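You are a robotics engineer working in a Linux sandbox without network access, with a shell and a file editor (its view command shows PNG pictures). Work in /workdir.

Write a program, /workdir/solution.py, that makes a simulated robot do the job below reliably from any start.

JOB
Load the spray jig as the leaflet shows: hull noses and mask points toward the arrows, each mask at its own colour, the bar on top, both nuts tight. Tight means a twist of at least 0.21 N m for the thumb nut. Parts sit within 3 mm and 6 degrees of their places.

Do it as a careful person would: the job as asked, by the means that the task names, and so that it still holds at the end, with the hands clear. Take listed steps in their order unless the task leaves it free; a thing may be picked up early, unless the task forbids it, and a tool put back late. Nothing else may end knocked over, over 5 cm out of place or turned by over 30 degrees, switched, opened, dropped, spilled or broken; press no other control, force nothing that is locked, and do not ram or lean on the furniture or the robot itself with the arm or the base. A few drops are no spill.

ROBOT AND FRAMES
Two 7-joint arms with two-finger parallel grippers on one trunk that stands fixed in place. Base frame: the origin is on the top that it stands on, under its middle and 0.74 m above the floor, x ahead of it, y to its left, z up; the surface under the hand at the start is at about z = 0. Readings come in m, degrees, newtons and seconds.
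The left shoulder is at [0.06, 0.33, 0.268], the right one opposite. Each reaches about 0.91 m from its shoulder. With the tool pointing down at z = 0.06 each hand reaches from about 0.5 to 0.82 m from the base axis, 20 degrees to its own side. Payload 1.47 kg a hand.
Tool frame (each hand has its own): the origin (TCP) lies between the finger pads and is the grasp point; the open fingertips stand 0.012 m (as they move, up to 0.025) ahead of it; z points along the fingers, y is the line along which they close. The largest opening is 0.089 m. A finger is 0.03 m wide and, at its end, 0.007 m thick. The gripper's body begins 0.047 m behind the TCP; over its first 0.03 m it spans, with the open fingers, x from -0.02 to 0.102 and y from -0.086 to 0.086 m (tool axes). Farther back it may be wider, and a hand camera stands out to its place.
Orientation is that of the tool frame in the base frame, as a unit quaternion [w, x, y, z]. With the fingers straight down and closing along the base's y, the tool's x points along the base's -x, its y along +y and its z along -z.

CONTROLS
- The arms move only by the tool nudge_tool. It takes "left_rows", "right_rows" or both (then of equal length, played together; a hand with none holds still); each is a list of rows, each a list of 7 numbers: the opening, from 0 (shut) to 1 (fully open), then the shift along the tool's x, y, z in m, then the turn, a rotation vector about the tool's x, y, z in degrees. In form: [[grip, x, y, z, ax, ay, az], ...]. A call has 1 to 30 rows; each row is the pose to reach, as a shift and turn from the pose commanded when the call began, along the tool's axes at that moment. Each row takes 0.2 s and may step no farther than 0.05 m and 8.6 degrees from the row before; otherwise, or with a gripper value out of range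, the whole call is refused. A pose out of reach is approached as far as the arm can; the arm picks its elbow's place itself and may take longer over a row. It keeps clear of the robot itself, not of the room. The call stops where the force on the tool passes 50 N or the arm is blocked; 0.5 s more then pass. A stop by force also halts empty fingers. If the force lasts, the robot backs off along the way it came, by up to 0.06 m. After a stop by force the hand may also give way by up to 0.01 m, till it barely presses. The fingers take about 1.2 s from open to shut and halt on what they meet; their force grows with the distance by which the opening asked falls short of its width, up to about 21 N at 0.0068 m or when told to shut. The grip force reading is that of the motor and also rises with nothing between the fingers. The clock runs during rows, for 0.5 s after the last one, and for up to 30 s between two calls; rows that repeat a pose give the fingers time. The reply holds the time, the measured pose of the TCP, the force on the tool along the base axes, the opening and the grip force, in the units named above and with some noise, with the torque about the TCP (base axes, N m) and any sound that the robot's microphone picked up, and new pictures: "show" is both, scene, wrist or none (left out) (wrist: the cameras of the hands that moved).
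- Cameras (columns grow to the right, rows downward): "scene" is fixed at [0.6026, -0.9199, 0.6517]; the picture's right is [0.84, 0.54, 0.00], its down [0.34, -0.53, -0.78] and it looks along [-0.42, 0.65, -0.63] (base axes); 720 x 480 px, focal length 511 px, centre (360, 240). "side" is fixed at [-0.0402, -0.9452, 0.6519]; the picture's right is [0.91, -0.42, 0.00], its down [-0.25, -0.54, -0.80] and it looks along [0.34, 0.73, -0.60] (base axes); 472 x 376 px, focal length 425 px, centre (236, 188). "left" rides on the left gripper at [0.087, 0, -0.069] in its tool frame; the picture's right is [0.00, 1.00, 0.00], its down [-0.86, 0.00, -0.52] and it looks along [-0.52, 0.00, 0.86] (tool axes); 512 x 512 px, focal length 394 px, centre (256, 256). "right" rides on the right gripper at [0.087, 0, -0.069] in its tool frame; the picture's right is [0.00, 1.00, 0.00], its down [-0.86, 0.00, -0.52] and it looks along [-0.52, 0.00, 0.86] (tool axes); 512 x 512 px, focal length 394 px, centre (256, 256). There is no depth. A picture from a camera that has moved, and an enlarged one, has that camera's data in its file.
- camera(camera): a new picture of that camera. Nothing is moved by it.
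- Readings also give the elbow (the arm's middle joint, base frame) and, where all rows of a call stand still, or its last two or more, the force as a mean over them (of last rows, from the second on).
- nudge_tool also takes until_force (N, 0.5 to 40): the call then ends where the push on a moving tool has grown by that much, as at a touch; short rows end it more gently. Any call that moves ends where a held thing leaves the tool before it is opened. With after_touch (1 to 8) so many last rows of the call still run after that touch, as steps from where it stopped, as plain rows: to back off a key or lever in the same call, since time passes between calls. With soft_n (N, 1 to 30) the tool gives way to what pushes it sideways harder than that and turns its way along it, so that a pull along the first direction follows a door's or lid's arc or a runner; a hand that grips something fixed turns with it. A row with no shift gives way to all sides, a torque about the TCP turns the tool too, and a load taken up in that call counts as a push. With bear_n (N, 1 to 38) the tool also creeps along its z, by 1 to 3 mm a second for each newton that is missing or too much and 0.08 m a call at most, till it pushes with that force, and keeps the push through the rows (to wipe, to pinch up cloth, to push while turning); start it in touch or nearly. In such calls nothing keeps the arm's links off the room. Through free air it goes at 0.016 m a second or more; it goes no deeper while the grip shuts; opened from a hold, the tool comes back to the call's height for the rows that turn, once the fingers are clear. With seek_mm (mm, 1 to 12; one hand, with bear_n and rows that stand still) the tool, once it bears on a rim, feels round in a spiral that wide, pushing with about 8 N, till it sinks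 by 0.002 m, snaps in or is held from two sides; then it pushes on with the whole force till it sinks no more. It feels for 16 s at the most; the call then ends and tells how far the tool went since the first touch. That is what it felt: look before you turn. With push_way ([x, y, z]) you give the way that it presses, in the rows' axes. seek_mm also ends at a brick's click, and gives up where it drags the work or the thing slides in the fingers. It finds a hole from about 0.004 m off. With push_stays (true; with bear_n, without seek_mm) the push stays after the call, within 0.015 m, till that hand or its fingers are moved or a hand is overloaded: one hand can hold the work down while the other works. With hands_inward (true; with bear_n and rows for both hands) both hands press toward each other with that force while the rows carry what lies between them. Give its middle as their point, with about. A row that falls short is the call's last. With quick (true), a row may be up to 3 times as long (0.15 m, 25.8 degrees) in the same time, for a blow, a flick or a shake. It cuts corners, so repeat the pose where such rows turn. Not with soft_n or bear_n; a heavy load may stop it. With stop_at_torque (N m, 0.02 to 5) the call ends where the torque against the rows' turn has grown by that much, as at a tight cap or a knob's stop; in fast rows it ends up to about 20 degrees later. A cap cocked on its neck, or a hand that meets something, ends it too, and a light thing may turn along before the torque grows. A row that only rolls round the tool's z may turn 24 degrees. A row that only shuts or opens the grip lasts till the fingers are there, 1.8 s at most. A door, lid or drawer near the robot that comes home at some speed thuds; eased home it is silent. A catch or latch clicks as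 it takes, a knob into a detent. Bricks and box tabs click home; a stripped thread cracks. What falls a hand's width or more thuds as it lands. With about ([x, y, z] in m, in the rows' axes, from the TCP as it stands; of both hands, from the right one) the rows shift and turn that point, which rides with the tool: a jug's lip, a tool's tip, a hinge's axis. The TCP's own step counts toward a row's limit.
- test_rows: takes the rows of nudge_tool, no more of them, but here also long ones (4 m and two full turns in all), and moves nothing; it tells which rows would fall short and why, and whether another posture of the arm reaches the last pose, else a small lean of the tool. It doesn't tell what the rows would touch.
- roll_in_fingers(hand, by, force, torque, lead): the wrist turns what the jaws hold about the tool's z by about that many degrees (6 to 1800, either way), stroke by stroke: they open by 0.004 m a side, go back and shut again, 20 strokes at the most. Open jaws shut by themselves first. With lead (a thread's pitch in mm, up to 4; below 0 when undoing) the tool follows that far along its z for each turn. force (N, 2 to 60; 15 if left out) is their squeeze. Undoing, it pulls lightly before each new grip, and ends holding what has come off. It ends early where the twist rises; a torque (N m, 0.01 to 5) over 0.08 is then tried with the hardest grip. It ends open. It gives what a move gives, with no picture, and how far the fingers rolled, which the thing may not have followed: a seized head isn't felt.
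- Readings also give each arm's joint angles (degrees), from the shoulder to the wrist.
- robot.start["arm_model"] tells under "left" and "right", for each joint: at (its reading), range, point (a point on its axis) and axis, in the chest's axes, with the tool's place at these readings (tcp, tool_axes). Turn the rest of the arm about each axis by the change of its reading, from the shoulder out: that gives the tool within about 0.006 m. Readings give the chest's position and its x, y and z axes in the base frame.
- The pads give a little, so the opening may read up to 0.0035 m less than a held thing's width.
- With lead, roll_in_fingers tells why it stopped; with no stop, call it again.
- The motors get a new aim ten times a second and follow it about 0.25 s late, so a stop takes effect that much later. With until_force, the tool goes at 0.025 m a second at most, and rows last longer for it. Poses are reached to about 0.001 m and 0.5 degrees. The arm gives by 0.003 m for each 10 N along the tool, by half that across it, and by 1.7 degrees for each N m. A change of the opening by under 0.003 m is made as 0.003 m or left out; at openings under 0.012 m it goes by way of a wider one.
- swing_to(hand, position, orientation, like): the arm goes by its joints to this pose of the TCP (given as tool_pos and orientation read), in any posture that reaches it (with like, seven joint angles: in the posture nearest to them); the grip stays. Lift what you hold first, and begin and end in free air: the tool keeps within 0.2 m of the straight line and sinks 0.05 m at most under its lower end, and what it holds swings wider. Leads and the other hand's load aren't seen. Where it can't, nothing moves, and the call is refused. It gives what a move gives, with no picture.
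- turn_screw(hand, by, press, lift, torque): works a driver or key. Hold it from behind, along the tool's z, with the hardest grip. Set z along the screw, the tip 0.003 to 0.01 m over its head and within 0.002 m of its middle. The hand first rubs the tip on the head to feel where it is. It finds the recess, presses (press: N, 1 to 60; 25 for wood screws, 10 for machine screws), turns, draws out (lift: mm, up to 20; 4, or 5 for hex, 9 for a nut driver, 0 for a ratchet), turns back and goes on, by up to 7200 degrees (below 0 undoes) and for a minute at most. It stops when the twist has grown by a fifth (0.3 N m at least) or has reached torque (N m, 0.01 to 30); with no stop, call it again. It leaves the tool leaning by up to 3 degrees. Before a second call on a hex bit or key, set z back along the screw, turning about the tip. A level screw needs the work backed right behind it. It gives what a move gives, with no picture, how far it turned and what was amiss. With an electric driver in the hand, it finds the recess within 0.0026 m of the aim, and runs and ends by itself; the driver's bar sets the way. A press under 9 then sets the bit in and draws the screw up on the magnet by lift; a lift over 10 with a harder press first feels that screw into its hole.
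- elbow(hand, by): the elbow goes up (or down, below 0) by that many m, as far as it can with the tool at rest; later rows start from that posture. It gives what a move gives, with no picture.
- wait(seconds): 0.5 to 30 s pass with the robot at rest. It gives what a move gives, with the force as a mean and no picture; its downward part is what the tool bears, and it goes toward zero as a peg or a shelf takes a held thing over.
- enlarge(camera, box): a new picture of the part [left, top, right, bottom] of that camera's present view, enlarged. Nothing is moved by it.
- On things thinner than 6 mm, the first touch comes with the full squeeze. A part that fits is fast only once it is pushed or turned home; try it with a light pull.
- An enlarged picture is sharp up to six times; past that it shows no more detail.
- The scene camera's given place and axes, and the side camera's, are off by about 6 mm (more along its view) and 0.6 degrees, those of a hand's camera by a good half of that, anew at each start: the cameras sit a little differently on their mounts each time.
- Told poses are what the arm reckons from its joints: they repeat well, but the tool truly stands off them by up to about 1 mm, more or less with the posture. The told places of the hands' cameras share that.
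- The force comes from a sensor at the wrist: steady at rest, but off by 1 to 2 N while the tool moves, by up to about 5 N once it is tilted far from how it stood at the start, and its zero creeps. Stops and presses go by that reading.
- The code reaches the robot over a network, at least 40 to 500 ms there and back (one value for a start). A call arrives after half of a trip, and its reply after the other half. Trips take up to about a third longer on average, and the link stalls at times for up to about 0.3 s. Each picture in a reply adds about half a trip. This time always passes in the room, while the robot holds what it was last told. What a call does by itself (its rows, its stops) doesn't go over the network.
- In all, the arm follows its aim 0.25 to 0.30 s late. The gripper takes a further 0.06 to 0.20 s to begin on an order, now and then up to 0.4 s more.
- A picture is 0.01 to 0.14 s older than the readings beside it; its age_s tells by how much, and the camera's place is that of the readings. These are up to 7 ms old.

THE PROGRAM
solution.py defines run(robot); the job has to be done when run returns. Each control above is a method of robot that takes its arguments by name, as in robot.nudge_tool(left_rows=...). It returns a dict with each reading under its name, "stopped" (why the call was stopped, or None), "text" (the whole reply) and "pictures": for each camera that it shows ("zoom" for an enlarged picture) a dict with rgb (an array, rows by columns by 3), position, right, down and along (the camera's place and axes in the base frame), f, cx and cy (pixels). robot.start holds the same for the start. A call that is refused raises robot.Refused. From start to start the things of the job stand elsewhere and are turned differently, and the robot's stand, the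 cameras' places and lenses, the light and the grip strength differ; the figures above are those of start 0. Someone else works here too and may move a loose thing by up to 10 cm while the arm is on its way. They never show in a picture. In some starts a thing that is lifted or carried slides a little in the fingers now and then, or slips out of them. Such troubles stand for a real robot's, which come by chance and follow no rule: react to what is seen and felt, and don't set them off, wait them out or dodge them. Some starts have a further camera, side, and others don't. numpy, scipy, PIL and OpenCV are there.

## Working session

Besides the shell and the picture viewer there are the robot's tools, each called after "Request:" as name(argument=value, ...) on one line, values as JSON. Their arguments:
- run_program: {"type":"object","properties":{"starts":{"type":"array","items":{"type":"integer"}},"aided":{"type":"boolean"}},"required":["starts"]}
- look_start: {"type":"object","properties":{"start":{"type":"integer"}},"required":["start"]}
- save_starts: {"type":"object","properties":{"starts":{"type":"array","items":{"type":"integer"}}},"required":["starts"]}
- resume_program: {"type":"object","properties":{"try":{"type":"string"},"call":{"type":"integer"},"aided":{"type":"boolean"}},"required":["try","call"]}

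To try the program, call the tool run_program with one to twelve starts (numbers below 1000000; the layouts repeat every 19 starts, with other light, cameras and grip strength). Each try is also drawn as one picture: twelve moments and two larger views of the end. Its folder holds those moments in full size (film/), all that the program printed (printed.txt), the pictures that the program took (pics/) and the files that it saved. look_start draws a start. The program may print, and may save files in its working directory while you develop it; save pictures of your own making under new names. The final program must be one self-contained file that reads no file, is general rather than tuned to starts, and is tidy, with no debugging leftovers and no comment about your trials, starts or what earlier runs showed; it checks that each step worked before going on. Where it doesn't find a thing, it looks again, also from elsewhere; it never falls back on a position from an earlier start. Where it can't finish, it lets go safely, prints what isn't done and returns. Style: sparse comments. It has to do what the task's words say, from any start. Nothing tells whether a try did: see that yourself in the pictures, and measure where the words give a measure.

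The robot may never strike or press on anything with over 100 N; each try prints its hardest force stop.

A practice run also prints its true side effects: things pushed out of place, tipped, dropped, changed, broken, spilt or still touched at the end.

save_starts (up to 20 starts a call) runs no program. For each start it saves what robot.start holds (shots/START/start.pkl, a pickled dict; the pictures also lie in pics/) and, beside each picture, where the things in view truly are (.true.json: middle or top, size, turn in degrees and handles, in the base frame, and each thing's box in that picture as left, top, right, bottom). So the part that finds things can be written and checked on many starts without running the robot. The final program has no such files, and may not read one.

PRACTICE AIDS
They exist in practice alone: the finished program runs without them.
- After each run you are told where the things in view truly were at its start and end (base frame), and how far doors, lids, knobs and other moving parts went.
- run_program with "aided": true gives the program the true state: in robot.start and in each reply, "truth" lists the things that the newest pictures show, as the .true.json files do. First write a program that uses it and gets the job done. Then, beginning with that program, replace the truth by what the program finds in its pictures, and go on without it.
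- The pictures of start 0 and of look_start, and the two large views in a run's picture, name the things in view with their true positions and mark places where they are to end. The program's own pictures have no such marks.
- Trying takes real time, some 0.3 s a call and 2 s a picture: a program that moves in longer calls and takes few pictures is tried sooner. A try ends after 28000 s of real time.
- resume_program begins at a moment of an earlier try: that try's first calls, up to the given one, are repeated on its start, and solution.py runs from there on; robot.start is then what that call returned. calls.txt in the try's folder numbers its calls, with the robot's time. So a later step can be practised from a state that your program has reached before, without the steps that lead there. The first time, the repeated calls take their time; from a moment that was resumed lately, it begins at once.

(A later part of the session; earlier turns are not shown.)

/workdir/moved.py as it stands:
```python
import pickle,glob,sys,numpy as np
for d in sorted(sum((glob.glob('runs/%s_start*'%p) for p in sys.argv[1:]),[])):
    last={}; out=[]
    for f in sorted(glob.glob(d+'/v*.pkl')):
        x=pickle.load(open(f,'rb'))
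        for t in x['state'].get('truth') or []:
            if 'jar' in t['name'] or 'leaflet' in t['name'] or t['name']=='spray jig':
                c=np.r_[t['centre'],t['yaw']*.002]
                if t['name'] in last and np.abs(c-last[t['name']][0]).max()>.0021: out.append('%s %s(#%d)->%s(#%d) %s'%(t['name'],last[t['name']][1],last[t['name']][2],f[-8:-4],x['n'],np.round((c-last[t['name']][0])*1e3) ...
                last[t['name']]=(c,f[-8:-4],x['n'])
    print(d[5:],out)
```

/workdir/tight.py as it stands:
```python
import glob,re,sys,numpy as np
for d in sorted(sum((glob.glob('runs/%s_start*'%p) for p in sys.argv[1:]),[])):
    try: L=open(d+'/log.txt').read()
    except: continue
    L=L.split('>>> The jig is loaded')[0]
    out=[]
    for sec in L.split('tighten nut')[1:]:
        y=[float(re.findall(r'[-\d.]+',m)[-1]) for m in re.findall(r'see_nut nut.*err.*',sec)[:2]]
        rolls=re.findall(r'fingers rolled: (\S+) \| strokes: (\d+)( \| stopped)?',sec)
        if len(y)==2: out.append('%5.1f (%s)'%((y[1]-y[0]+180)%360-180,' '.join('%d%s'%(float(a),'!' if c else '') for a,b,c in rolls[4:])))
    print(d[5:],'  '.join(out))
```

Request:
run_program(starts=[76,77,79,80,84,87,88,89,91,92,94,104], aided=true)

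```text
start 76: the program ran to its end; ended at 988 s after 384 calls; force stops 0; side effects: none; picture: runs/040_start76/film.png
truly, at the start (base frame, m): spray jig middle [0.312, -0.12, 0.041], turned -90.0 degrees; plain sand casting middle [0.11, 0.092, 0.011], turned 95.0 degrees; green spray mask middle [0.187, -0.541, 0.015], turned -60.0 degrees; plain sand casting middle [0.364, 0.204, 0.011], turned -166.0 degrees; brown spray mask middle [0.252, -0.363, 0.015], turned -63.0 degrees; plain sand casting middle [0.17, 0.232, 0.011], turned -178.0 degrees; white spray mask middle [0.409, -0.533, 0.015], turned 1.0 degrees; clamp bar middle [0.448, -0.053, 0.006], turned -83.0 degrees; thumb nut middle [0.542, 0.167, 0.008], turned -79.0 degrees; thumb nut middle [0.389, -0.419, 0.008], turned 30.0 degrees; spray jig leaflet middle [0.607, -0.121, 0.133], turned -86.0 degrees; green paint jar middle [0.656, -0.44, 0.036], turned -102.0 degrees; white paint jar middle [0.656, -0.59, 0.036], turned -74.0 degrees; brown paint jar middle [0.668, -0.515, 0.036], turned -88.0 degrees
truly, at the end (base frame, m): spray jig middle [0.312, -0.12, 0.041], turned -90.0 degrees; plain sand casting middle [0.32, -0.03, 0.025], turned -90.0 degrees; green spray mask middle [0.316, -0.031, 0.042], turned -90.0 degrees; plain sand casting middle [0.321, -0.21, 0.025], turned -90.0 degrees; brown spray mask middle [0.317, -0.12, 0.042], turned -90.0 degrees; plain sand casting middle [0.321, -0.12, 0.025], turned -90.0 degrees; white spray mask middle [0.317, -0.21, 0.042], turned -90.0 degrees; clamp bar middle [0.317, -0.121, 0.063], turned -90.0 degrees; thumb nut middle [0.317, 0.028, 0.076], turned -95.0 degrees; thumb nut middle [0.317, -0.268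, 0.076], turned 14.0 degrees
The jig is loaded and both nuts are tight.

start 77: the program ran to its end; ended at 460 s after 272 calls; force stops 0; side effects: none; picture: runs/040_start77/film.png
truly, at the start (base frame, m): spray jig middle [0.312, 0.08, 0.041], turned -90.0 degrees; plain sand casting middle [0.514, 0.414, 0.011], turned 90.0 degrees; green spray mask middle [0.242, -0.318, 0.015], turned -30.0 degrees; plain sand casting middle [0.241, 0.362, 0.011], turned -49.0 degrees; brown spray mask middle [0.257, -0.179, 0.015], turned 2.0 degrees; plain sand casting middle [0.423, 0.557, 0.011], turned 86.0 degrees; white spray mask middle [0.352, -0.253, 0.015], turned 12.0 degrees; clamp bar middle [0.446, 0.08, 0.006], turned -92.0 degrees; thumb nut middle [0.379, 0.348, 0.008], turned -71.0 degrees; thumb nut middle [0.373, -0.143, 0.008], turned 57.0 degrees; spray jig leaflet middle [0.615, 0.08, 0.133], turned -90.0 degrees; green paint jar middle [0.656, -0.24, 0.036], turned -102.0 degrees; brown paint jar middle [0.668, -0.315, 0.036], turned -88.0 degrees; white paint jar middle [0.656, -0.39, 0.036], turned -74.0 degrees
truly, at the end (base frame, m): 
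load: stopped in row 5 (left hand): the held thing left the tool; the commanded pose is now the measured one
load: stopped in row 6 (right hand): the held thing left the tool; the commanded pose is now the measured one
load: the bar is out of reach
load: the bar is out of reach
load: the bar is out of reach
load: the bar is out of reach
load: the bar is out of reach
load: the bar is out of reach
load: the bar is out of reach
load: the bar is out of reach
load: the bar is out of reach
load: the bar is out of reach
load: the bar is out of reach
load: the bar is out of reach
load: the bar is out of reach
load: the bar is out of reach
load: the bar is out of reach
Giving up: load failed 16 times
Not done: bar not in place, nut not in place, nut not in place

start 79: the program ran to its end; ended at 926 s after 390 calls; force stops 0; side effects: none; picture: runs/040_start79/film.png
truly, at the start (base frame, m): spray jig middle [0.262, 0.13, 0.041], turned -90.0 degrees; plain sand casting middle [0.261, 0.406, 0.011], turned -144.0 degrees; green spray mask middle [0.406, -0.322, 0.015], turned 51.0 degrees; plain sand casting middle [0.112, 0.479, 0.011], turned 28.0 degrees; brown spray mask middle [0.196, -0.11, 0.015], turned -82.0 degrees; plain sand casting middle [0.396, 0.508, 0.011], turned -14.0 degrees; white spray mask middle [0.308, -0.2, 0.015], turned 91.0 degrees; clamp bar middle [0.391, 0.13, 0.006], turned -90.0 degrees; thumb nut middle [0.385, 0.417, 0.008], turned 173.0 degrees; thumb nut middle [0.413, -0.083, 0.008], turned -18.0 degrees; spray jig leaflet middle [0.524, 0.189, 0.133], turned -88.0 degrees; green paint jar middle [0.606, -0.19, 0.036], turned -102.0 degrees; brown paint jar middle [0.618, -0.265, 0.036], turned -88.0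 degrees; white paint jar middle [0.606, -0.34, 0.036], turned -74.0 degrees
truly, at the end (base frame, m): spray jig middle [0.262, 0.13, 0.041], turned -90.0 degrees; plain sand casting middle [0.27, 0.13, 0.025], turned -90.0 degrees; green spray mask middle [0.267, 0.22, 0.042], turned -90.0 degrees; plain sand casting middle [0.27, 0.22, 0.025], turned -90.0 degrees; brown spray mask middle [0.266, 0.13, 0.042], turned -90.0 degrees; plain sand casting middle [0.271, 0.04, 0.025], turned -90.0 degrees; white spray mask middle [0.267, 0.04, 0.042], turned -90.0 degrees; clamp bar middle [0.267, 0.13, 0.063], turned -90.0 degrees; thumb nut middle [0.267, -0.018, 0.076], turned 64.0 degrees; thumb nut middle [0.267, 0.278, 0.076], turned -31.0 degrees
The jig is loaded and both nuts are tight.

start 80: the program ran to its end; ended at 1120 s after 462 calls; force stops 0; side effects: none; picture: runs/040_start80/film.png
truly, at the start (base frame, m): spray jig middle [0.312, 0.18, 0.041], turned -90.0 degrees; plain sand casting middle [0.302, 0.429, 0.011], turned -79.0 degrees; green spray mask middle [0.175, -0.251, 0.015], turned 41.0 degrees; plain sand casting middle [0.306, 0.515, 0.011], turned -103.0 degrees; brown spray mask middle [0.192, -0.056, 0.015], turned -82.0 degrees; plain sand casting middle [0.261, 0.667, 0.011], turned 10.0 degrees; white spray mask middle [0.331, -0.154, 0.015], turned 92.0 degrees; clamp bar middle [0.44, 0.129, 0.006], turned -92.0 degrees; thumb nut middle [0.447, 0.397, 0.008], turned -105.0 degrees; thumb nut middle [0.29, -0.051, 0.008], turned -164.0 degrees; spray jig leaflet middle [0.594, 0.166, 0.133], turned -88.0 degrees; green paint jar middle [0.656, -0.14, 0.036], turned -102.0 degrees; brown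 paint jar middle [0.668, -0.215, 0.036], turned -88.0 degrees
truly, at the end (base frame, m): spray jig middle [0.31, 0.179, 0.041], turned -91.0 degrees; plain sand casting middle [0.319, 0.179, 0.025], turned -91.0 degrees; green spray mask middle [0.317, 0.268, 0.042], turned -91.0 degrees; plain sand casting middle [0.32, 0.269, 0.025], turned -91.0 degrees; brown spray mask middle [0.315, 0.178, 0.042], turned -91.0 degrees; plain sand casting middle [0.318, 0.089, 0.025], turned -91.0 degrees; white spray mask middle [0.315, 0.088, 0.042], turned -91.0 degrees; clamp bar middle [0.315, 0.18, 0.063], turned -90.0 degrees; thumb nut middle [0.317, 0.327, 0.076], turned -121.0 degrees; thumb nut middle [0.313, 0.031, 0.076], turned -179.0 degrees
load: stopped in row 5 (left hand): the held thing left the tool; the commanded pose is now the measured one
load: stopped in row 6 (left hand): the held thing left the tool; the commanded pose is now the measured one
load: stopped in row 6 (right hand): the held thing left the tool; the commanded pose is now the measured one
load: stopped in row 6 (right hand): the held thing left the tool; the commanded pose is now the measured one
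The jig is loaded and both nuts are tight.

start 84: the program ran to its end; ended at 1232 s after 513 calls; force stops 0; side effects: none; picture: runs/040_start84/film.png
truly, at the start (base frame, m): spray jig middle [0.262, 0.03, 0.041], turned -90.0 degrees; plain sand casting middle [0.427, 0.451, 0.011], turned 103.0 degrees; green spray mask middle [0.276, -0.38, 0.015], turned -82.0 degrees; plain sand casting middle [0.281, 0.28, 0.011], turned -92.0 degrees; brown spray mask middle [0.281, -0.192, 0.015], turned -78.0 degrees; plain sand casting middle [0.22, 0.528, 0.011], turned 114.0 degrees; white spray mask middle [0.266, -0.288, 0.015], turned 89.0 degrees; clamp bar middle [0.378, 0.06, 0.006], turned -88.0 degrees; thumb nut middle [0.383, 0.261, 0.008], turned -106.0 degrees; thumb nut middle [0.398, -0.161, 0.008], turned 12.0 degrees; spray jig leaflet middle [0.565, 0.03, 0.133], turned -90.0 degrees; green paint jar middle [0.606, -0.29, 0.036], turned -102.0 degrees; brown paint jar middle [0.618, -0.365, 0.036], turned -88.0 degrees; white paint jar middle [0.606, -0.44, 0.036], turned -74.0 degrees
truly, at the end (base frame, m): spray jig middle [0.259, 0.024, 0.041], turned -91.0 degrees; plain sand casting middle [0.268, -0.065, 0.025], turned -91.0 degrees; green spray mask middle [0.266, 0.114, 0.042], turned -91.0 degrees; plain sand casting middle [0.27, 0.115, 0.025], turned -91.0 degrees; brown spray mask middle [0.265, 0.025, 0.042], turned -91.0 degrees; plain sand casting middle [0.269, 0.024, 0.025], turned -91.0 degrees; white spray mask middle [0.263, -0.066, 0.042], turned -90.0 degrees; clamp bar middle [0.265, 0.023, 0.063], turned -90.0 degrees; thumb nut middle [0.266, 0.172, 0.076], turned -120.0 degrees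; thumb nut middle [0.263, -0.124, 0.076], turned -81.0 degrees
load: the hull has been moved
load: the hull lies otherwise than planned for
load: the nut doesn't sit right
the nut stopped 6 mm above its place
the nut stopped 6 mm above its place
load: the nut doesn't sit right
load: the upturned nut lies otherwise than planned for
load: the nut lay upside down
The jig is loaded and both nuts are tight.

start 87: the program ran to its end; ended at 975 s after 379 calls; force stops 0; side effects: none; picture: runs/040_start87/film.png
truly, at the start (base frame, m): spray jig middle [0.284, 0.174, 0.041], turned -94.0 degrees; plain sand casting middle [0.46, 0.542, 0.011], turned -121.0 degrees; green spray mask middle [0.309, -0.285, 0.015], turned -132.0 degrees; plain sand casting middle [0.312, 0.435, 0.011], turned -121.0 degrees; brown spray mask middle [0.286, -0.056, 0.015], turned -80.0 degrees; plain sand casting middle [0.172, 0.441, 0.011], turned -53.0 degrees; white spray mask middle [0.352, -0.156, 0.015], turned 71.0 degrees; clamp bar middle [0.487, 0.159, 0.006], turned -90.0 degrees; thumb nut middle [0.435, 0.441, 0.008], turned -55.0 degrees; thumb nut middle [0.424, -0.031, 0.008], turned -123.0 degrees; spray jig leaflet middle [0.622, 0.187, 0.133], turned -90.0 degrees; green paint jar middle [0.656, -0.14, 0.036], turned -102.0 degrees; brown paint jar middle [0.668, -0.215, 0.036], turned -88.0 degrees; white paint jar middle [0.656, -0.29, 0.036], turned -74.0 degrees
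truly, at the end (base frame, m): spray jig middle [0.284, 0.174, 0.041], turned -94.0 degrees; plain sand casting middle [0.287, 0.084, 0.025], turned -94.0 degrees; green spray mask middle [0.294, 0.264, 0.042], turned -94.0 degrees; plain sand casting middle [0.293, 0.173, 0.025], turned -94.0 degrees; brown spray mask middle [0.289, 0.173, 0.042], turned -94.0 degrees; plain sand casting middle [0.297, 0.264, 0.025], turned -94.0 degrees; white spray mask middle [0.283, 0.084, 0.042], turned -94.0 degrees; clamp bar middle [0.289, 0.172, 0.063], turned -94.0 degrees; thumb nut middle [0.279, 0.026, 0.076], turned -161.0 degrees; thumb nut middle [0.298, 0.321, 0.076], turned -140.0 degrees
load: the bar has been moved
The jig is loaded and both nuts are tight.

start 88: the program ran to its end; ended at 1026 s after 443 calls; force stops 0; side effects: none; picture: runs/040_start88/film.png
truly, at the start (base frame, m): spray jig middle [0.312, 0.18, 0.041], turned -90.0 degrees; plain sand casting middle [0.219, 0.428, 0.011], turned -11.0 degrees; green spray mask middle [0.459, -0.307, 0.015], turned 130.0 degrees; plain sand casting middle [0.483, 0.531, 0.011], turned -51.0 degrees; brown spray mask middle [0.255, -0.051, 0.015], turned 87.0 degrees; plain sand casting middle [0.336, 0.555, 0.011], turned -90.0 degrees; white spray mask middle [0.365, -0.169, 0.015], turned 91.0 degrees; clamp bar middle [0.441, 0.18, 0.006], turned -90.0 degrees; thumb nut middle [0.336, 0.441, 0.008], turned -161.0 degrees; thumb nut middle [0.575, -0.058, 0.008], turned -115.0 degrees; spray jig leaflet middle [0.591, 0.211, 0.133], turned -83.0 degrees; green paint jar middle [0.656, -0.14, 0.036], turned -102.0 degrees; brown paint jar middle [0.668, -0.215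, 0.036], turned -88.0 degrees; white paint jar middle [0.656, -0.29, 0.036], turned -74.0 degrees
truly, at the end (base frame, m): spray jig middle [0.312, 0.18, 0.041], turned -90.0 degrees; plain sand casting middle [0.321, 0.27, 0.025], turned -90.0 degrees; green spray mask middle [0.317, 0.271, 0.042], turned -90.0 degrees; plain sand casting middle [0.322, 0.091, 0.025], turned -90.0 degrees; brown spray mask middle [0.317, 0.181, 0.042], turned -90.0 degrees; plain sand casting middle [0.321, 0.18, 0.025], turned -90.0 degrees; white spray mask middle [0.318, 0.091, 0.042], turned -90.0 degrees; clamp bar middle [0.317, 0.18, 0.063], turned -90.0 degrees; thumb nut middle [0.317, 0.328, 0.076], turned -176.0 degrees; thumb nut middle [0.317, 0.032, 0.076], turned -129.0 degrees
load: stopped in row 4 (left hand): the held thing left the tool; the commanded pose is now the measured one
load: stopped in row 6 (left hand): the held thing left the tool; the commanded pose is now the measured one
The jig is loaded and both nuts are tight.

start 89: the program ran to its end; ended at 886 s after 402 calls; force stops 0; side effects: none; picture: runs/040_start89/film.png
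truly, at the start (base frame, m): spray jig middle [0.235, 0.068, 0.041], turned -99.0 degrees; plain sand casting middle [0.296, 0.321, 0.011], turned -87.0 degrees; green spray mask middle [0.293, -0.367, 0.015], turned 48.0 degrees; plain sand casting middle [0.299, 0.422, 0.011], turned 84.0 degrees; brown spray mask middle [0.351, -0.161, 0.015], turned -88.0 degrees; plain sand casting middle [0.374, 0.52, 0.011], turned -56.0 degrees; white spray mask middle [0.202, -0.235, 0.015], turned 91.0 degrees; clamp bar middle [0.396, 0.16, 0.006], turned 91.0 degrees; thumb nut middle [0.397, 0.374, 0.008], turned 47.0 degrees; thumb nut middle [0.395, -0.232, 0.008], turned -53.0 degrees; spray jig leaflet middle [0.59, 0.097, 0.133], turned -99.0 degrees; green paint jar middle [0.656, -0.24, 0.036], turned -102.0 degrees; brown paint jar middle [0.668, -0.315, 0.036], turned -88.0 degrees; white paint jar middle [0.656, -0.39, 0.036], turned -74.0 degrees
truly, at the end (base frame, m): spray jig middle [0.235, 0.069, 0.041], turned -99.0 degrees; plain sand casting middle [0.244, 0.067, 0.025], turned -99.0 degrees; green spray mask middle [0.253, 0.157, 0.042], turned -99.0 degrees; plain sand casting middle [0.257, 0.156, 0.025], turned -99.0 degrees; brown spray mask middle [0.239, 0.067, 0.042], turned -99.0 degrees; plain sand casting middle [0.23, -0.022, 0.025], turned -99.0 degrees; white spray mask middle [0.227, -0.021, 0.042], turned -99.0 degrees; clamp bar middle [0.24, 0.068, 0.063], turned 81.0 degrees; thumb nut middle [0.262, 0.214, 0.076], turned 24.0 degrees; thumb nut middle [0.217, -0.078, 0.076], turned 13.0 degrees
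load: the green mask has been moved
The jig is loaded and both nuts are tight.

start 91: the program ran to its end; ended at 976 s after 396 calls; force stops 0; side effects: none; picture: runs/040_start91/film.png
truly, at the start (base frame, m): spray jig middle [0.262, 0.13, 0.041], turned -90.0 degrees; plain sand casting middle [0.207, 0.358, 0.011], turned 102.0 degrees; green spray mask middle [0.251, -0.334, 0.015], turned 144.0 degrees; plain sand casting middle [0.259, 0.457, 0.011], turned -61.0 degrees; brown spray mask middle [0.439, -0.177, 0.015], turned -13.0 degrees; plain sand casting middle [0.213, 0.589, 0.011], turned 61.0 degrees; white spray mask middle [0.077, -0.195, 0.015], turned 109.0 degrees; clamp bar middle [0.392, 0.136, 0.006], turned -84.0 degrees; thumb nut middle [0.364, 0.383, 0.008], turned 68.0 degrees; thumb nut middle [0.412, -0.074, 0.008], turned -103.0 degrees; spray jig leaflet middle [0.55, 0.214, 0.133], turned -86.0 degrees; green paint jar middle [0.606, -0.19, 0.036], turned -102.0 degrees; brown paint jar middle [0.618, -0.265, 0.036], turned -88.0 degrees; white paint jar middle [0.606, -0.34, 0.036], turned -74.0 degrees
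truly, at the end (base frame, m): spray jig middle [0.262, 0.13, 0.041], turned -90.0 degrees; plain sand casting middle [0.271, 0.131, 0.025], turned -90.0 degrees; green spray mask middle [0.266, 0.221, 0.042], turned -90.0 degrees; plain sand casting middle [0.27, 0.22, 0.025], turned -90.0 degrees; brown spray mask middle [0.266, 0.131, 0.042], turned -90.0 degrees; plain sand casting middle [0.271, 0.04, 0.025], turned -90.0 degrees; white spray mask middle [0.267, 0.041, 0.042], turned -90.0 degrees; clamp bar middle [0.268, 0.131, 0.063], turned -90.0 degrees; thumb nut middle [0.267, -0.018, 0.076], turned -36.0 degrees; thumb nut middle [0.267, 0.278, 0.076], turned -117.0 degrees
The jig is loaded and both nuts are tight.

start 92: the program ran to its end; ended at 942 s after 381 calls; force stops 0; side effects: none; picture: runs/040_start92/film.png
truly, at the start (base frame, m): spray jig middle [0.312, 0.18, 0.041], turned -90.0 degrees; plain sand casting middle [0.186, 0.42, 0.011], turned -68.0 degrees; green spray mask middle [0.439, -0.244, 0.015], turned -91.0 degrees; plain sand casting middle [0.526, 0.504, 0.011], turned 179.0 degrees; brown spray mask middle [0.187, -0.054, 0.015], turned 95.0 degrees; plain sand casting middle [0.321, 0.527, 0.011], turned 4.0 degrees; white spray mask middle [0.209, -0.15, 0.015], turned 90.0 degrees; clamp bar middle [0.438, 0.171, 0.006], turned -95.0 degrees; thumb nut middle [0.382, 0.404, 0.008], turned -167.0 degrees; thumb nut middle [0.403, -0.179, 0.008], turned -5.0 degrees; spray jig leaflet middle [0.613, 0.181, 0.133], turned -90.0 degrees; green paint jar middle [0.656, -0.14, 0.036], turned -102.0 degrees; brown paint jar middle [0.668, -0.215, 0.036], turned -88.0 degrees
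truly, at the end (base frame, m): spray jig middle [0.312, 0.18, 0.041], turned -90.0 degrees; plain sand casting middle [0.321, 0.27, 0.025], turned -90.0 degrees; green spray mask middle [0.318, 0.27, 0.042], turned -90.0 degrees; plain sand casting middle [0.322, 0.089, 0.025], turned -90.0 degrees; brown spray mask middle [0.317, 0.18, 0.042], turned -90.0 degrees; plain sand casting middle [0.321, 0.18, 0.025], turned -90.0 degrees; white spray mask middle [0.318, 0.089, 0.042], turned -90.0 degrees; clamp bar middle [0.317, 0.179, 0.063], turned -90.0 degrees; thumb nut middle [0.317, 0.032, 0.076], turned 89.0 degrees; thumb nut middle [0.317, 0.328, 0.076], turned 69.0 degrees
load: the white mask has been moved
The jig is loaded and both nuts are tight.

start 94: the program ran to its end; ended at 1052 s after 465 calls; force stops 0; side effects: none; picture: runs/040_start94/film.png
truly, at the start (base frame, m): spray jig middle [0.312, 0.13, 0.041], turned -90.0 degrees; plain sand casting middle [0.388, 0.364, 0.011], turned 86.0 degrees; green spray mask middle [0.301, -0.368, 0.015], turned -12.0 degrees; plain sand casting middle [0.159, 0.405, 0.011], turned -81.0 degrees; brown spray mask middle [0.339, -0.123, 0.015], turned -103.0 degrees; plain sand casting middle [0.331, 0.557, 0.011], turned -31.0 degrees; white spray mask middle [0.502, -0.235, 0.015], turned -104.0 degrees; clamp bar middle [0.437, 0.05, 0.006], turned -89.0 degrees; thumb nut middle [0.423, 0.451, 0.008], turned -122.0 degrees; thumb nut middle [0.506, -0.119, 0.008], turned 172.0 degrees; green paint jar middle [0.656, -0.19, 0.036], turned -102.0 degrees; brown paint jar middle [0.668, -0.265, 0.036], turned -88.0 degrees; spray jig leaflet middle [0.615, 0.13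, 0.133], turned -90.0 degrees; white paint jar middle [0.656, -0.34, 0.036], turned -74.0 degrees
truly, at the end (base frame, m): spray jig middle [0.309, 0.129, 0.041], turned -91.0 degrees; plain sand casting middle [0.32, 0.22, 0.025], turned -91.0 degrees; green spray mask middle [0.316, 0.22, 0.042], turned -91.0 degrees; plain sand casting middle [0.319, 0.129, 0.025], turned -91.0 degrees; brown spray mask middle [0.315, 0.13, 0.042], turned -91.0 degrees; plain sand casting middle [0.317, 0.039, 0.025], turned -91.0 degrees; white spray mask middle [0.313, 0.04, 0.042], turned -91.0 degrees; clamp bar middle [0.315, 0.13, 0.063], turned -91.0 degrees; thumb nut middle [0.317, 0.277, 0.076], turned -138.0 degrees; thumb nut middle [0.312, -0.019, 0.076], turned -115.0 degrees
the hull stopped 4 mm above its place
the hull stopped 4 mm above its place
the hull stopped 4 mm above its place
the hull stopped 3 mm above its place
the hull stopped 4 mm above its place
the hull stopped 3 mm above its place
load: the hull doesn't go in
load: the hull lies otherwise than planned for
The jig is loaded and both nuts are tight.

start 104: the program ran to its end; ended at 1070 s after 442 calls; force stops 0; side effects: none; picture: runs/040_start104/film.png
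truly, at the start (base frame, m): spray jig middle [0.212, -0.02, 0.041], turned -90.0 degrees; plain sand casting middle [0.06, 0.168, 0.011], turned -71.0 degrees; green spray mask middle [0.151, -0.488, 0.015], turned -169.0 degrees; plain sand casting middle [0.188, 0.278, 0.011], turned -11.0 degrees; brown spray mask middle [0.181, -0.237, 0.015], turned -87.0 degrees; plain sand casting middle [0.214, 0.472, 0.011], turned -18.0 degrees; white spray mask middle [0.22, -0.374, 0.015], turned -89.0 degrees; clamp bar middle [0.333, -0.037, 0.006], turned -92.0 degrees; thumb nut middle [0.405, 0.294, 0.008], turned 173.0 degrees; thumb nut middle [0.278, -0.306, 0.008], turned -120.0 degrees; spray jig leaflet middle [0.478, 0.02, 0.133], turned -89.0 degrees; white paint jar middle [0.556, -0.49, 0.036], turned -74.0 degrees; brown paint jar middle [0.568, -0.415, 0.036], turned -88.0 degrees; green paint jar middle [0.556, -0.34, 0.036], turned -102.0 degrees
truly, at the end (base frame, m): spray jig middle [0.212, -0.02, 0.041], turned -90.0 degrees; plain sand casting middle [0.221, -0.02, 0.025], turned -90.0 degrees; green spray mask middle [0.217, 0.071, 0.042], turned -89.0 degrees; plain sand casting middle [0.22, 0.071, 0.025], turned -90.0 degrees; brown spray mask middle [0.216, -0.021, 0.042], turned -90.0 degrees; plain sand casting middle [0.221, -0.11, 0.025], turned -90.0 degrees; white spray mask middle [0.217, -0.11, 0.042], turned -90.0 degrees; clamp bar middle [0.217, -0.019, 0.063], turned -90.0 degrees; thumb nut middle [0.217, 0.128, 0.076], turned 159.0 degrees; thumb nut middle [0.217, -0.168, 0.076], turned -135.0 degrees
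load: the fingers didn't get down to the hull
The jig is loaded and both nuts are tight.
```

```bash
cd /workdir && python3 tight.py 040 2>&1 | tail -30; python3 moved.py 040 2>&1 | tail -14; grep -h POSTURE runs/040_*/log.txt | head; grep -n "" runs/040_start77/log.txt | tail -120 | cut -c1-220
```

```text
040_start104  14.9 (21! 120)   14.1 (1! 120)
040_start76  17.1 (180! 120)   17.0 (10! 120)
040_start77 
040_start79  13.7 (1! 120)   14.0 (10! 120)
040_start80  14.0 (10! 17!)   15.1 (10! 120)
040_start84  13.0 (10! 120)   14.1 (10! 120)
040_start87  14.1 (343! 120)   13.0 (1! 120)
040_start88  13.0 (1! 120)   14.2 (219! 120)
040_start89  15.0 (10! 16!)   16.1 (9! 10!)
040_start91  15.1 (11! 17!)   13.1 (10! 47!)
040_start92  15.0 (10! 120)   15.9 (31! 120)
040_start94  15.0 (27! 1!)   12.1 (53! 21!)
040_start104 []
040_start76 []
040_start77 []
040_start79 []
040_start80 []
040_start84 ['spray jig v075(#349)->v076(#359) [-2. -5.  0. -2.]']
040_start87 []
040_start88 []
040_start89 []
040_start91 []
040_start92 []
040_start94 ['spray jig v085(#415)->v086(#422) [-3. -1.  0. -2.]']
   #276 POSTURE left from [ -8. -33.  -3. 131. -14.  53.  25.] asked [ -4. -89.  28. 135.  12. 106.  40.] got [ 36. -69.  26. 135.  -6. 104.  76.]
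   #31 POSTURE right from [ 47.  -7.  13. 129.   2.  58. 140.] asked [ 38.  -4.  23. 136.   2.  47.  80.] got [ 49.  -3.  12. 136.   1.  47.  81.]
   #429 POSTURE right from [ 32. -20.   7. 150.   3.  50. -84.] asked [  99.  -78.  -55.  154.   17.   12. -100.] got [  81.  -57.  -44.  149.   68.   31. -136.]
   #213 POSTURE left from [ 11.   6.  11. 128.  -1.  46. -68.] asked [  2.   4.  22. 129.  -2.  47. -65.] got [ 12.   4.  12. 129.  -1.  47. -66.]
   #127 POSTURE right from [ -1. -25.   0.  75.   0. 100.  -0.] asked [ 12. -27.   6.  96. -41.  62.  31.] got [ -1. -25.   0.  75.   0. 100.  -0.]
   #129 POSTURE right from [  5. -22.   5.  84. -22.  86.  26.] asked [ 17. -25.   8. 103. -58.  51.  51.] got [  35.    8.    8.   55.  114.  -73. -136.]
   #109 POSTURE left from [  -6.   11.  -14.  120.    3.   50. -112.] asked [ 25.  -1. -14. 133.  -1.  48. -34.] got [ 13.  -1.  -2. 133.  -0.  48. -34.]
   #137 POSTURE left from [  66.   56. -136.  166. -141.  -67.  101.] asked [  78.   48.  -73.  110. -133.  -83.  165.] got [  66.   56. -136.  166. -141.  -67.  101.]
   #264 POSTURE right from [ 24.  10.  13. 119.  -3.  52. -26.] asked [ -3.   3.  16. 128.  -1.  49.  65.] got [  8.   3.   4. 129.  -0.  48.  64.]
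79:#178 t=310 plan brown mask 
80:   #178 plan -> left 3.1 grip [ 0.   0.  39.3] yaw 0 goal 0 (0.7s)
81:#178 t=310 take brown mask 
82:      v045 see_loose brown mask 1.00/1 moved [-0.7 -2.3  0.1] [ 0.  -0.   0.8] err [0.4 0.7 0.1] [ 0.  -0.   0.3]
83:   #187 feel -> -0.4 mm (0.0s)
84:      v047 see_held brown mask 0.98/1 moved [-0.6 -0.2 -0.4] [ 0.   0.1 -0.1] err [-0.2  1.   0.6] [0.3 0.2 0.3]
85:#191 t=329 convey left brown mask 
86:#193 t=334 insert left brown mask 
87:      v048 see_held brown mask 0.91/12 moved [-0.1 -0.  -0.1] [ 0.  -0.1  0.3] err [-0.9 -0.8 -0.1] [ 0.2 -0.2  0.3]
88:      v048 see_jig jig 0.95/1 moved [-0.1 -0.2  0.2] [0. 0. 0.] err [-0.7 -0.4 -0.1] [0.  0.  0.3]
89:      v049 see_held brown mask 0.87/12 moved [1.1 0.2 0.3] [-0.1 -2.1  0.3] err [ 0.4 -0.8  0.5] [-0.1 -1.8  0.6]
90:   #203 t=347 nudge_tool: stopped in row 10 (left hand): touch
91:   #203 feel -> 4.7 mm (0.0s)
92:      v050 see_jig jig 0.90/1 moved [0.5 0.  0.1] [ 0.  0. -0.] err [-0.2 -0.3  0. ] [0.  0.  0.3]
93:      v050 check_seat brown mask 0.99/2 moved [-0.2  0.4  0.2] [-0.  -0.1 -0.5] err [-0.5  0.  -0.4] [-0.  -0.1 -0.2]
94:#206 t=351 load  {'attempt': 0}
95:#206 t=351 plan white mask 
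96:   #206 plan -> right 3.5 grip [ 0.   0.  39.3] yaw 135 goal 0 (1.3s)
97:#206 t=351 take white mask 
98:      v051 see_loose white mask 0.82/3 moved [-0.6 -1.   0.2] [ 0.  -0.1 -3.9] err [0.9 0.8 0.2] [ 0.  -0.1  0.5]
99:   #216 feel -> 0.5 mm (0.0s)
100:      v053 see_held white mask 1.00/1 moved [ 0.1 -0.   0.4] [ 0.2 -0.3  0.1] err [0.5 0.4 0.8] [ 0.1 -0.6 -0.4]
101:#220 t=375 convey right white mask 
102:#222 t=380 insert right white mask 
103:      v054 see_held white mask 0.95/1 moved [-0.1  0.1  0.2] [ 0.2  0.3 -0.2] err [-0.4 -0.6  0.8] [0.1 0.4 0.2]
104:      v054 see_jig jig 0.86/1 moved [-0.2  0.3 -0.3] [ 0.   0.  -0.2] err [-0.4 -0.1 -0.3] [0.  0.  0.1]
105:      v055 see_held white mask 0.93/1 moved [0. 0. 0.] [-0.2  0.   0.2] err [-0.  -0.6  0.7] [ 0.2  0.2 -0.1]
106:   #232 t=393 nudge_tool: stopped in row 10 (right hand): touch
107:   #232 feel -> 4.3 mm (0.0s)
108:      v056 see_jig jig 0.70/1 moved [ 0.1 -0.  -0.3] [0. 0. 0.] err [-0.2 -0.1 -0.6] [0.  0.  0.1]
109:      v056 check_seat white mask 0.94/2 moved [-0.9 -0.1 -0. ] [-0.1 -0.3  0.2] err [-0.4  0.2 -0.8] [-0.1 -0.3  0.3]
110:#235 t=397 load  {'attempt': 0}
111:#235 t=397 plan bar 
112:   #235 plan -> right 2.9 grip [ 0.   0.  26.5] yaw 0 goal 0 (0.2s)
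113:#235 t=397 take bar 
114:      v057 see_loose bar 0.99/1 moved [0.3 2.5 0.4] [-0.  -0.1  0.2] err [-0.5  0.5  0.4] [  -0.2    0.  -179.9]
115:   #243 feel -> 0.1 mm (0.0s)
116:   #246 t=415 nudge_tool: heard: thud | stopped in row 6 (right hand): the held thing left the tool; the commanded pose is now the measured one
117:>>> load: stopped in row 6 (right hand): the held thing left the tool; the commanded pose is now the measured one
118:#246 t=415 put_down right bar 
119:#246 t=415 load  {'attempt': 1}
120:#246 t=415 find  
121:#256 t=431 plan bar 
122:#256 t=431 relay bar 
123:#256 t=431 plan bar 
124:>>> load: the bar is out of reach
125:#256 t=431 load  {'attempt': 2}
126:#256 t=431 plan bar 
127:#256 t=431 relay bar 
128:#256 t=431 plan bar 
129:>>> load: the bar is out of reach
130:#256 t=431 load  {'attempt': 3}
131:#256 t=431 plan bar 
132:#256 t=431 relay bar 
133:#256 t=431 plan bar 
134:>>> load: the bar is out of reach
135:#256 t=431 load  {'attempt': 4}
136:#256 t=431 plan bar 
137:#256 t=431 relay bar 
138:#256 t=431 plan bar 
139:>>> load: the bar is out of reach
140:#256 t=431 load  {'attempt': 5}
141:#256 t=431 find  
142:#264 t=445 plan bar 
143:#264 t=445 relay bar 
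144:#264 t=445 plan bar 
145:>>> load: the bar is out of reach
146:#264 t=445 load  {'attempt': 6}
147:#264 t=445 plan bar 
148:#264 t=445 relay bar 
149:#264 t=445 plan bar 
150:>>> load: the bar is out of reach
151:#264 t=445 load  {'attempt': 7}
152:#264 t=445 plan bar 
153:#264 t=445 relay bar 
154:#264 t=445 plan bar 
155:>>> load: the bar is out of reach
156:#264 t=445 load  {'attempt': 8}
157:#264 t=445 plan bar 
158:#264 t=445 relay bar 
159:#264 t=445 plan bar 
160:>>> load: the bar is out of reach
161:#264 t=445 load  {'attempt': 9}
162:#264 t=445 plan bar 
163:#264 t=445 relay bar 
164:#264 t=445 plan bar 
165:>>> load: the bar is out of reach
166:#264 t=445 load  {'attempt': 10}
167:#264 t=445 plan bar 
168:#264 t=445 relay bar 
169:#264 t=445 plan bar 
170:>>> load: the bar is out of reach
171:#264 t=445 load  {'attempt': 11}
172:#264 t=445 find  
173:#272 t=460 plan bar 
174:#272 t=460 relay bar 
175:#272 t=460 plan bar 
176:>>> load: the bar is out of reach
177:#272 t=460 load  {'attempt': 12}
178:#272 t=460 plan bar 
179:#272 t=460 relay bar 
180:#272 t=460 plan bar 
181:>>> load: the bar is out of reach
182:#272 t=460 load  {'attempt': 13}
183:#272 t=460 plan bar 
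184:#272 t=460 relay bar 
185:#272 t=460 plan bar 
186:>>> load: the bar is out of reach
187:#272 t=460 load  {'attempt': 14}
188:#272 t=460 plan bar 
189:#272 t=460 relay bar 
190:#272 t=460 plan bar 
191:>>> load: the bar is out of reach
192:#272 t=460 load  {'attempt': 15}
193:#272 t=460 plan bar 
194:#272 t=460 relay bar 
195:#272 t=460 plan bar 
196:>>> load: the bar is out of reach
197:>>> Giving up: load failed 16 times
198:>>> Not done: bar not in place, nut not in place, nut not in place
```

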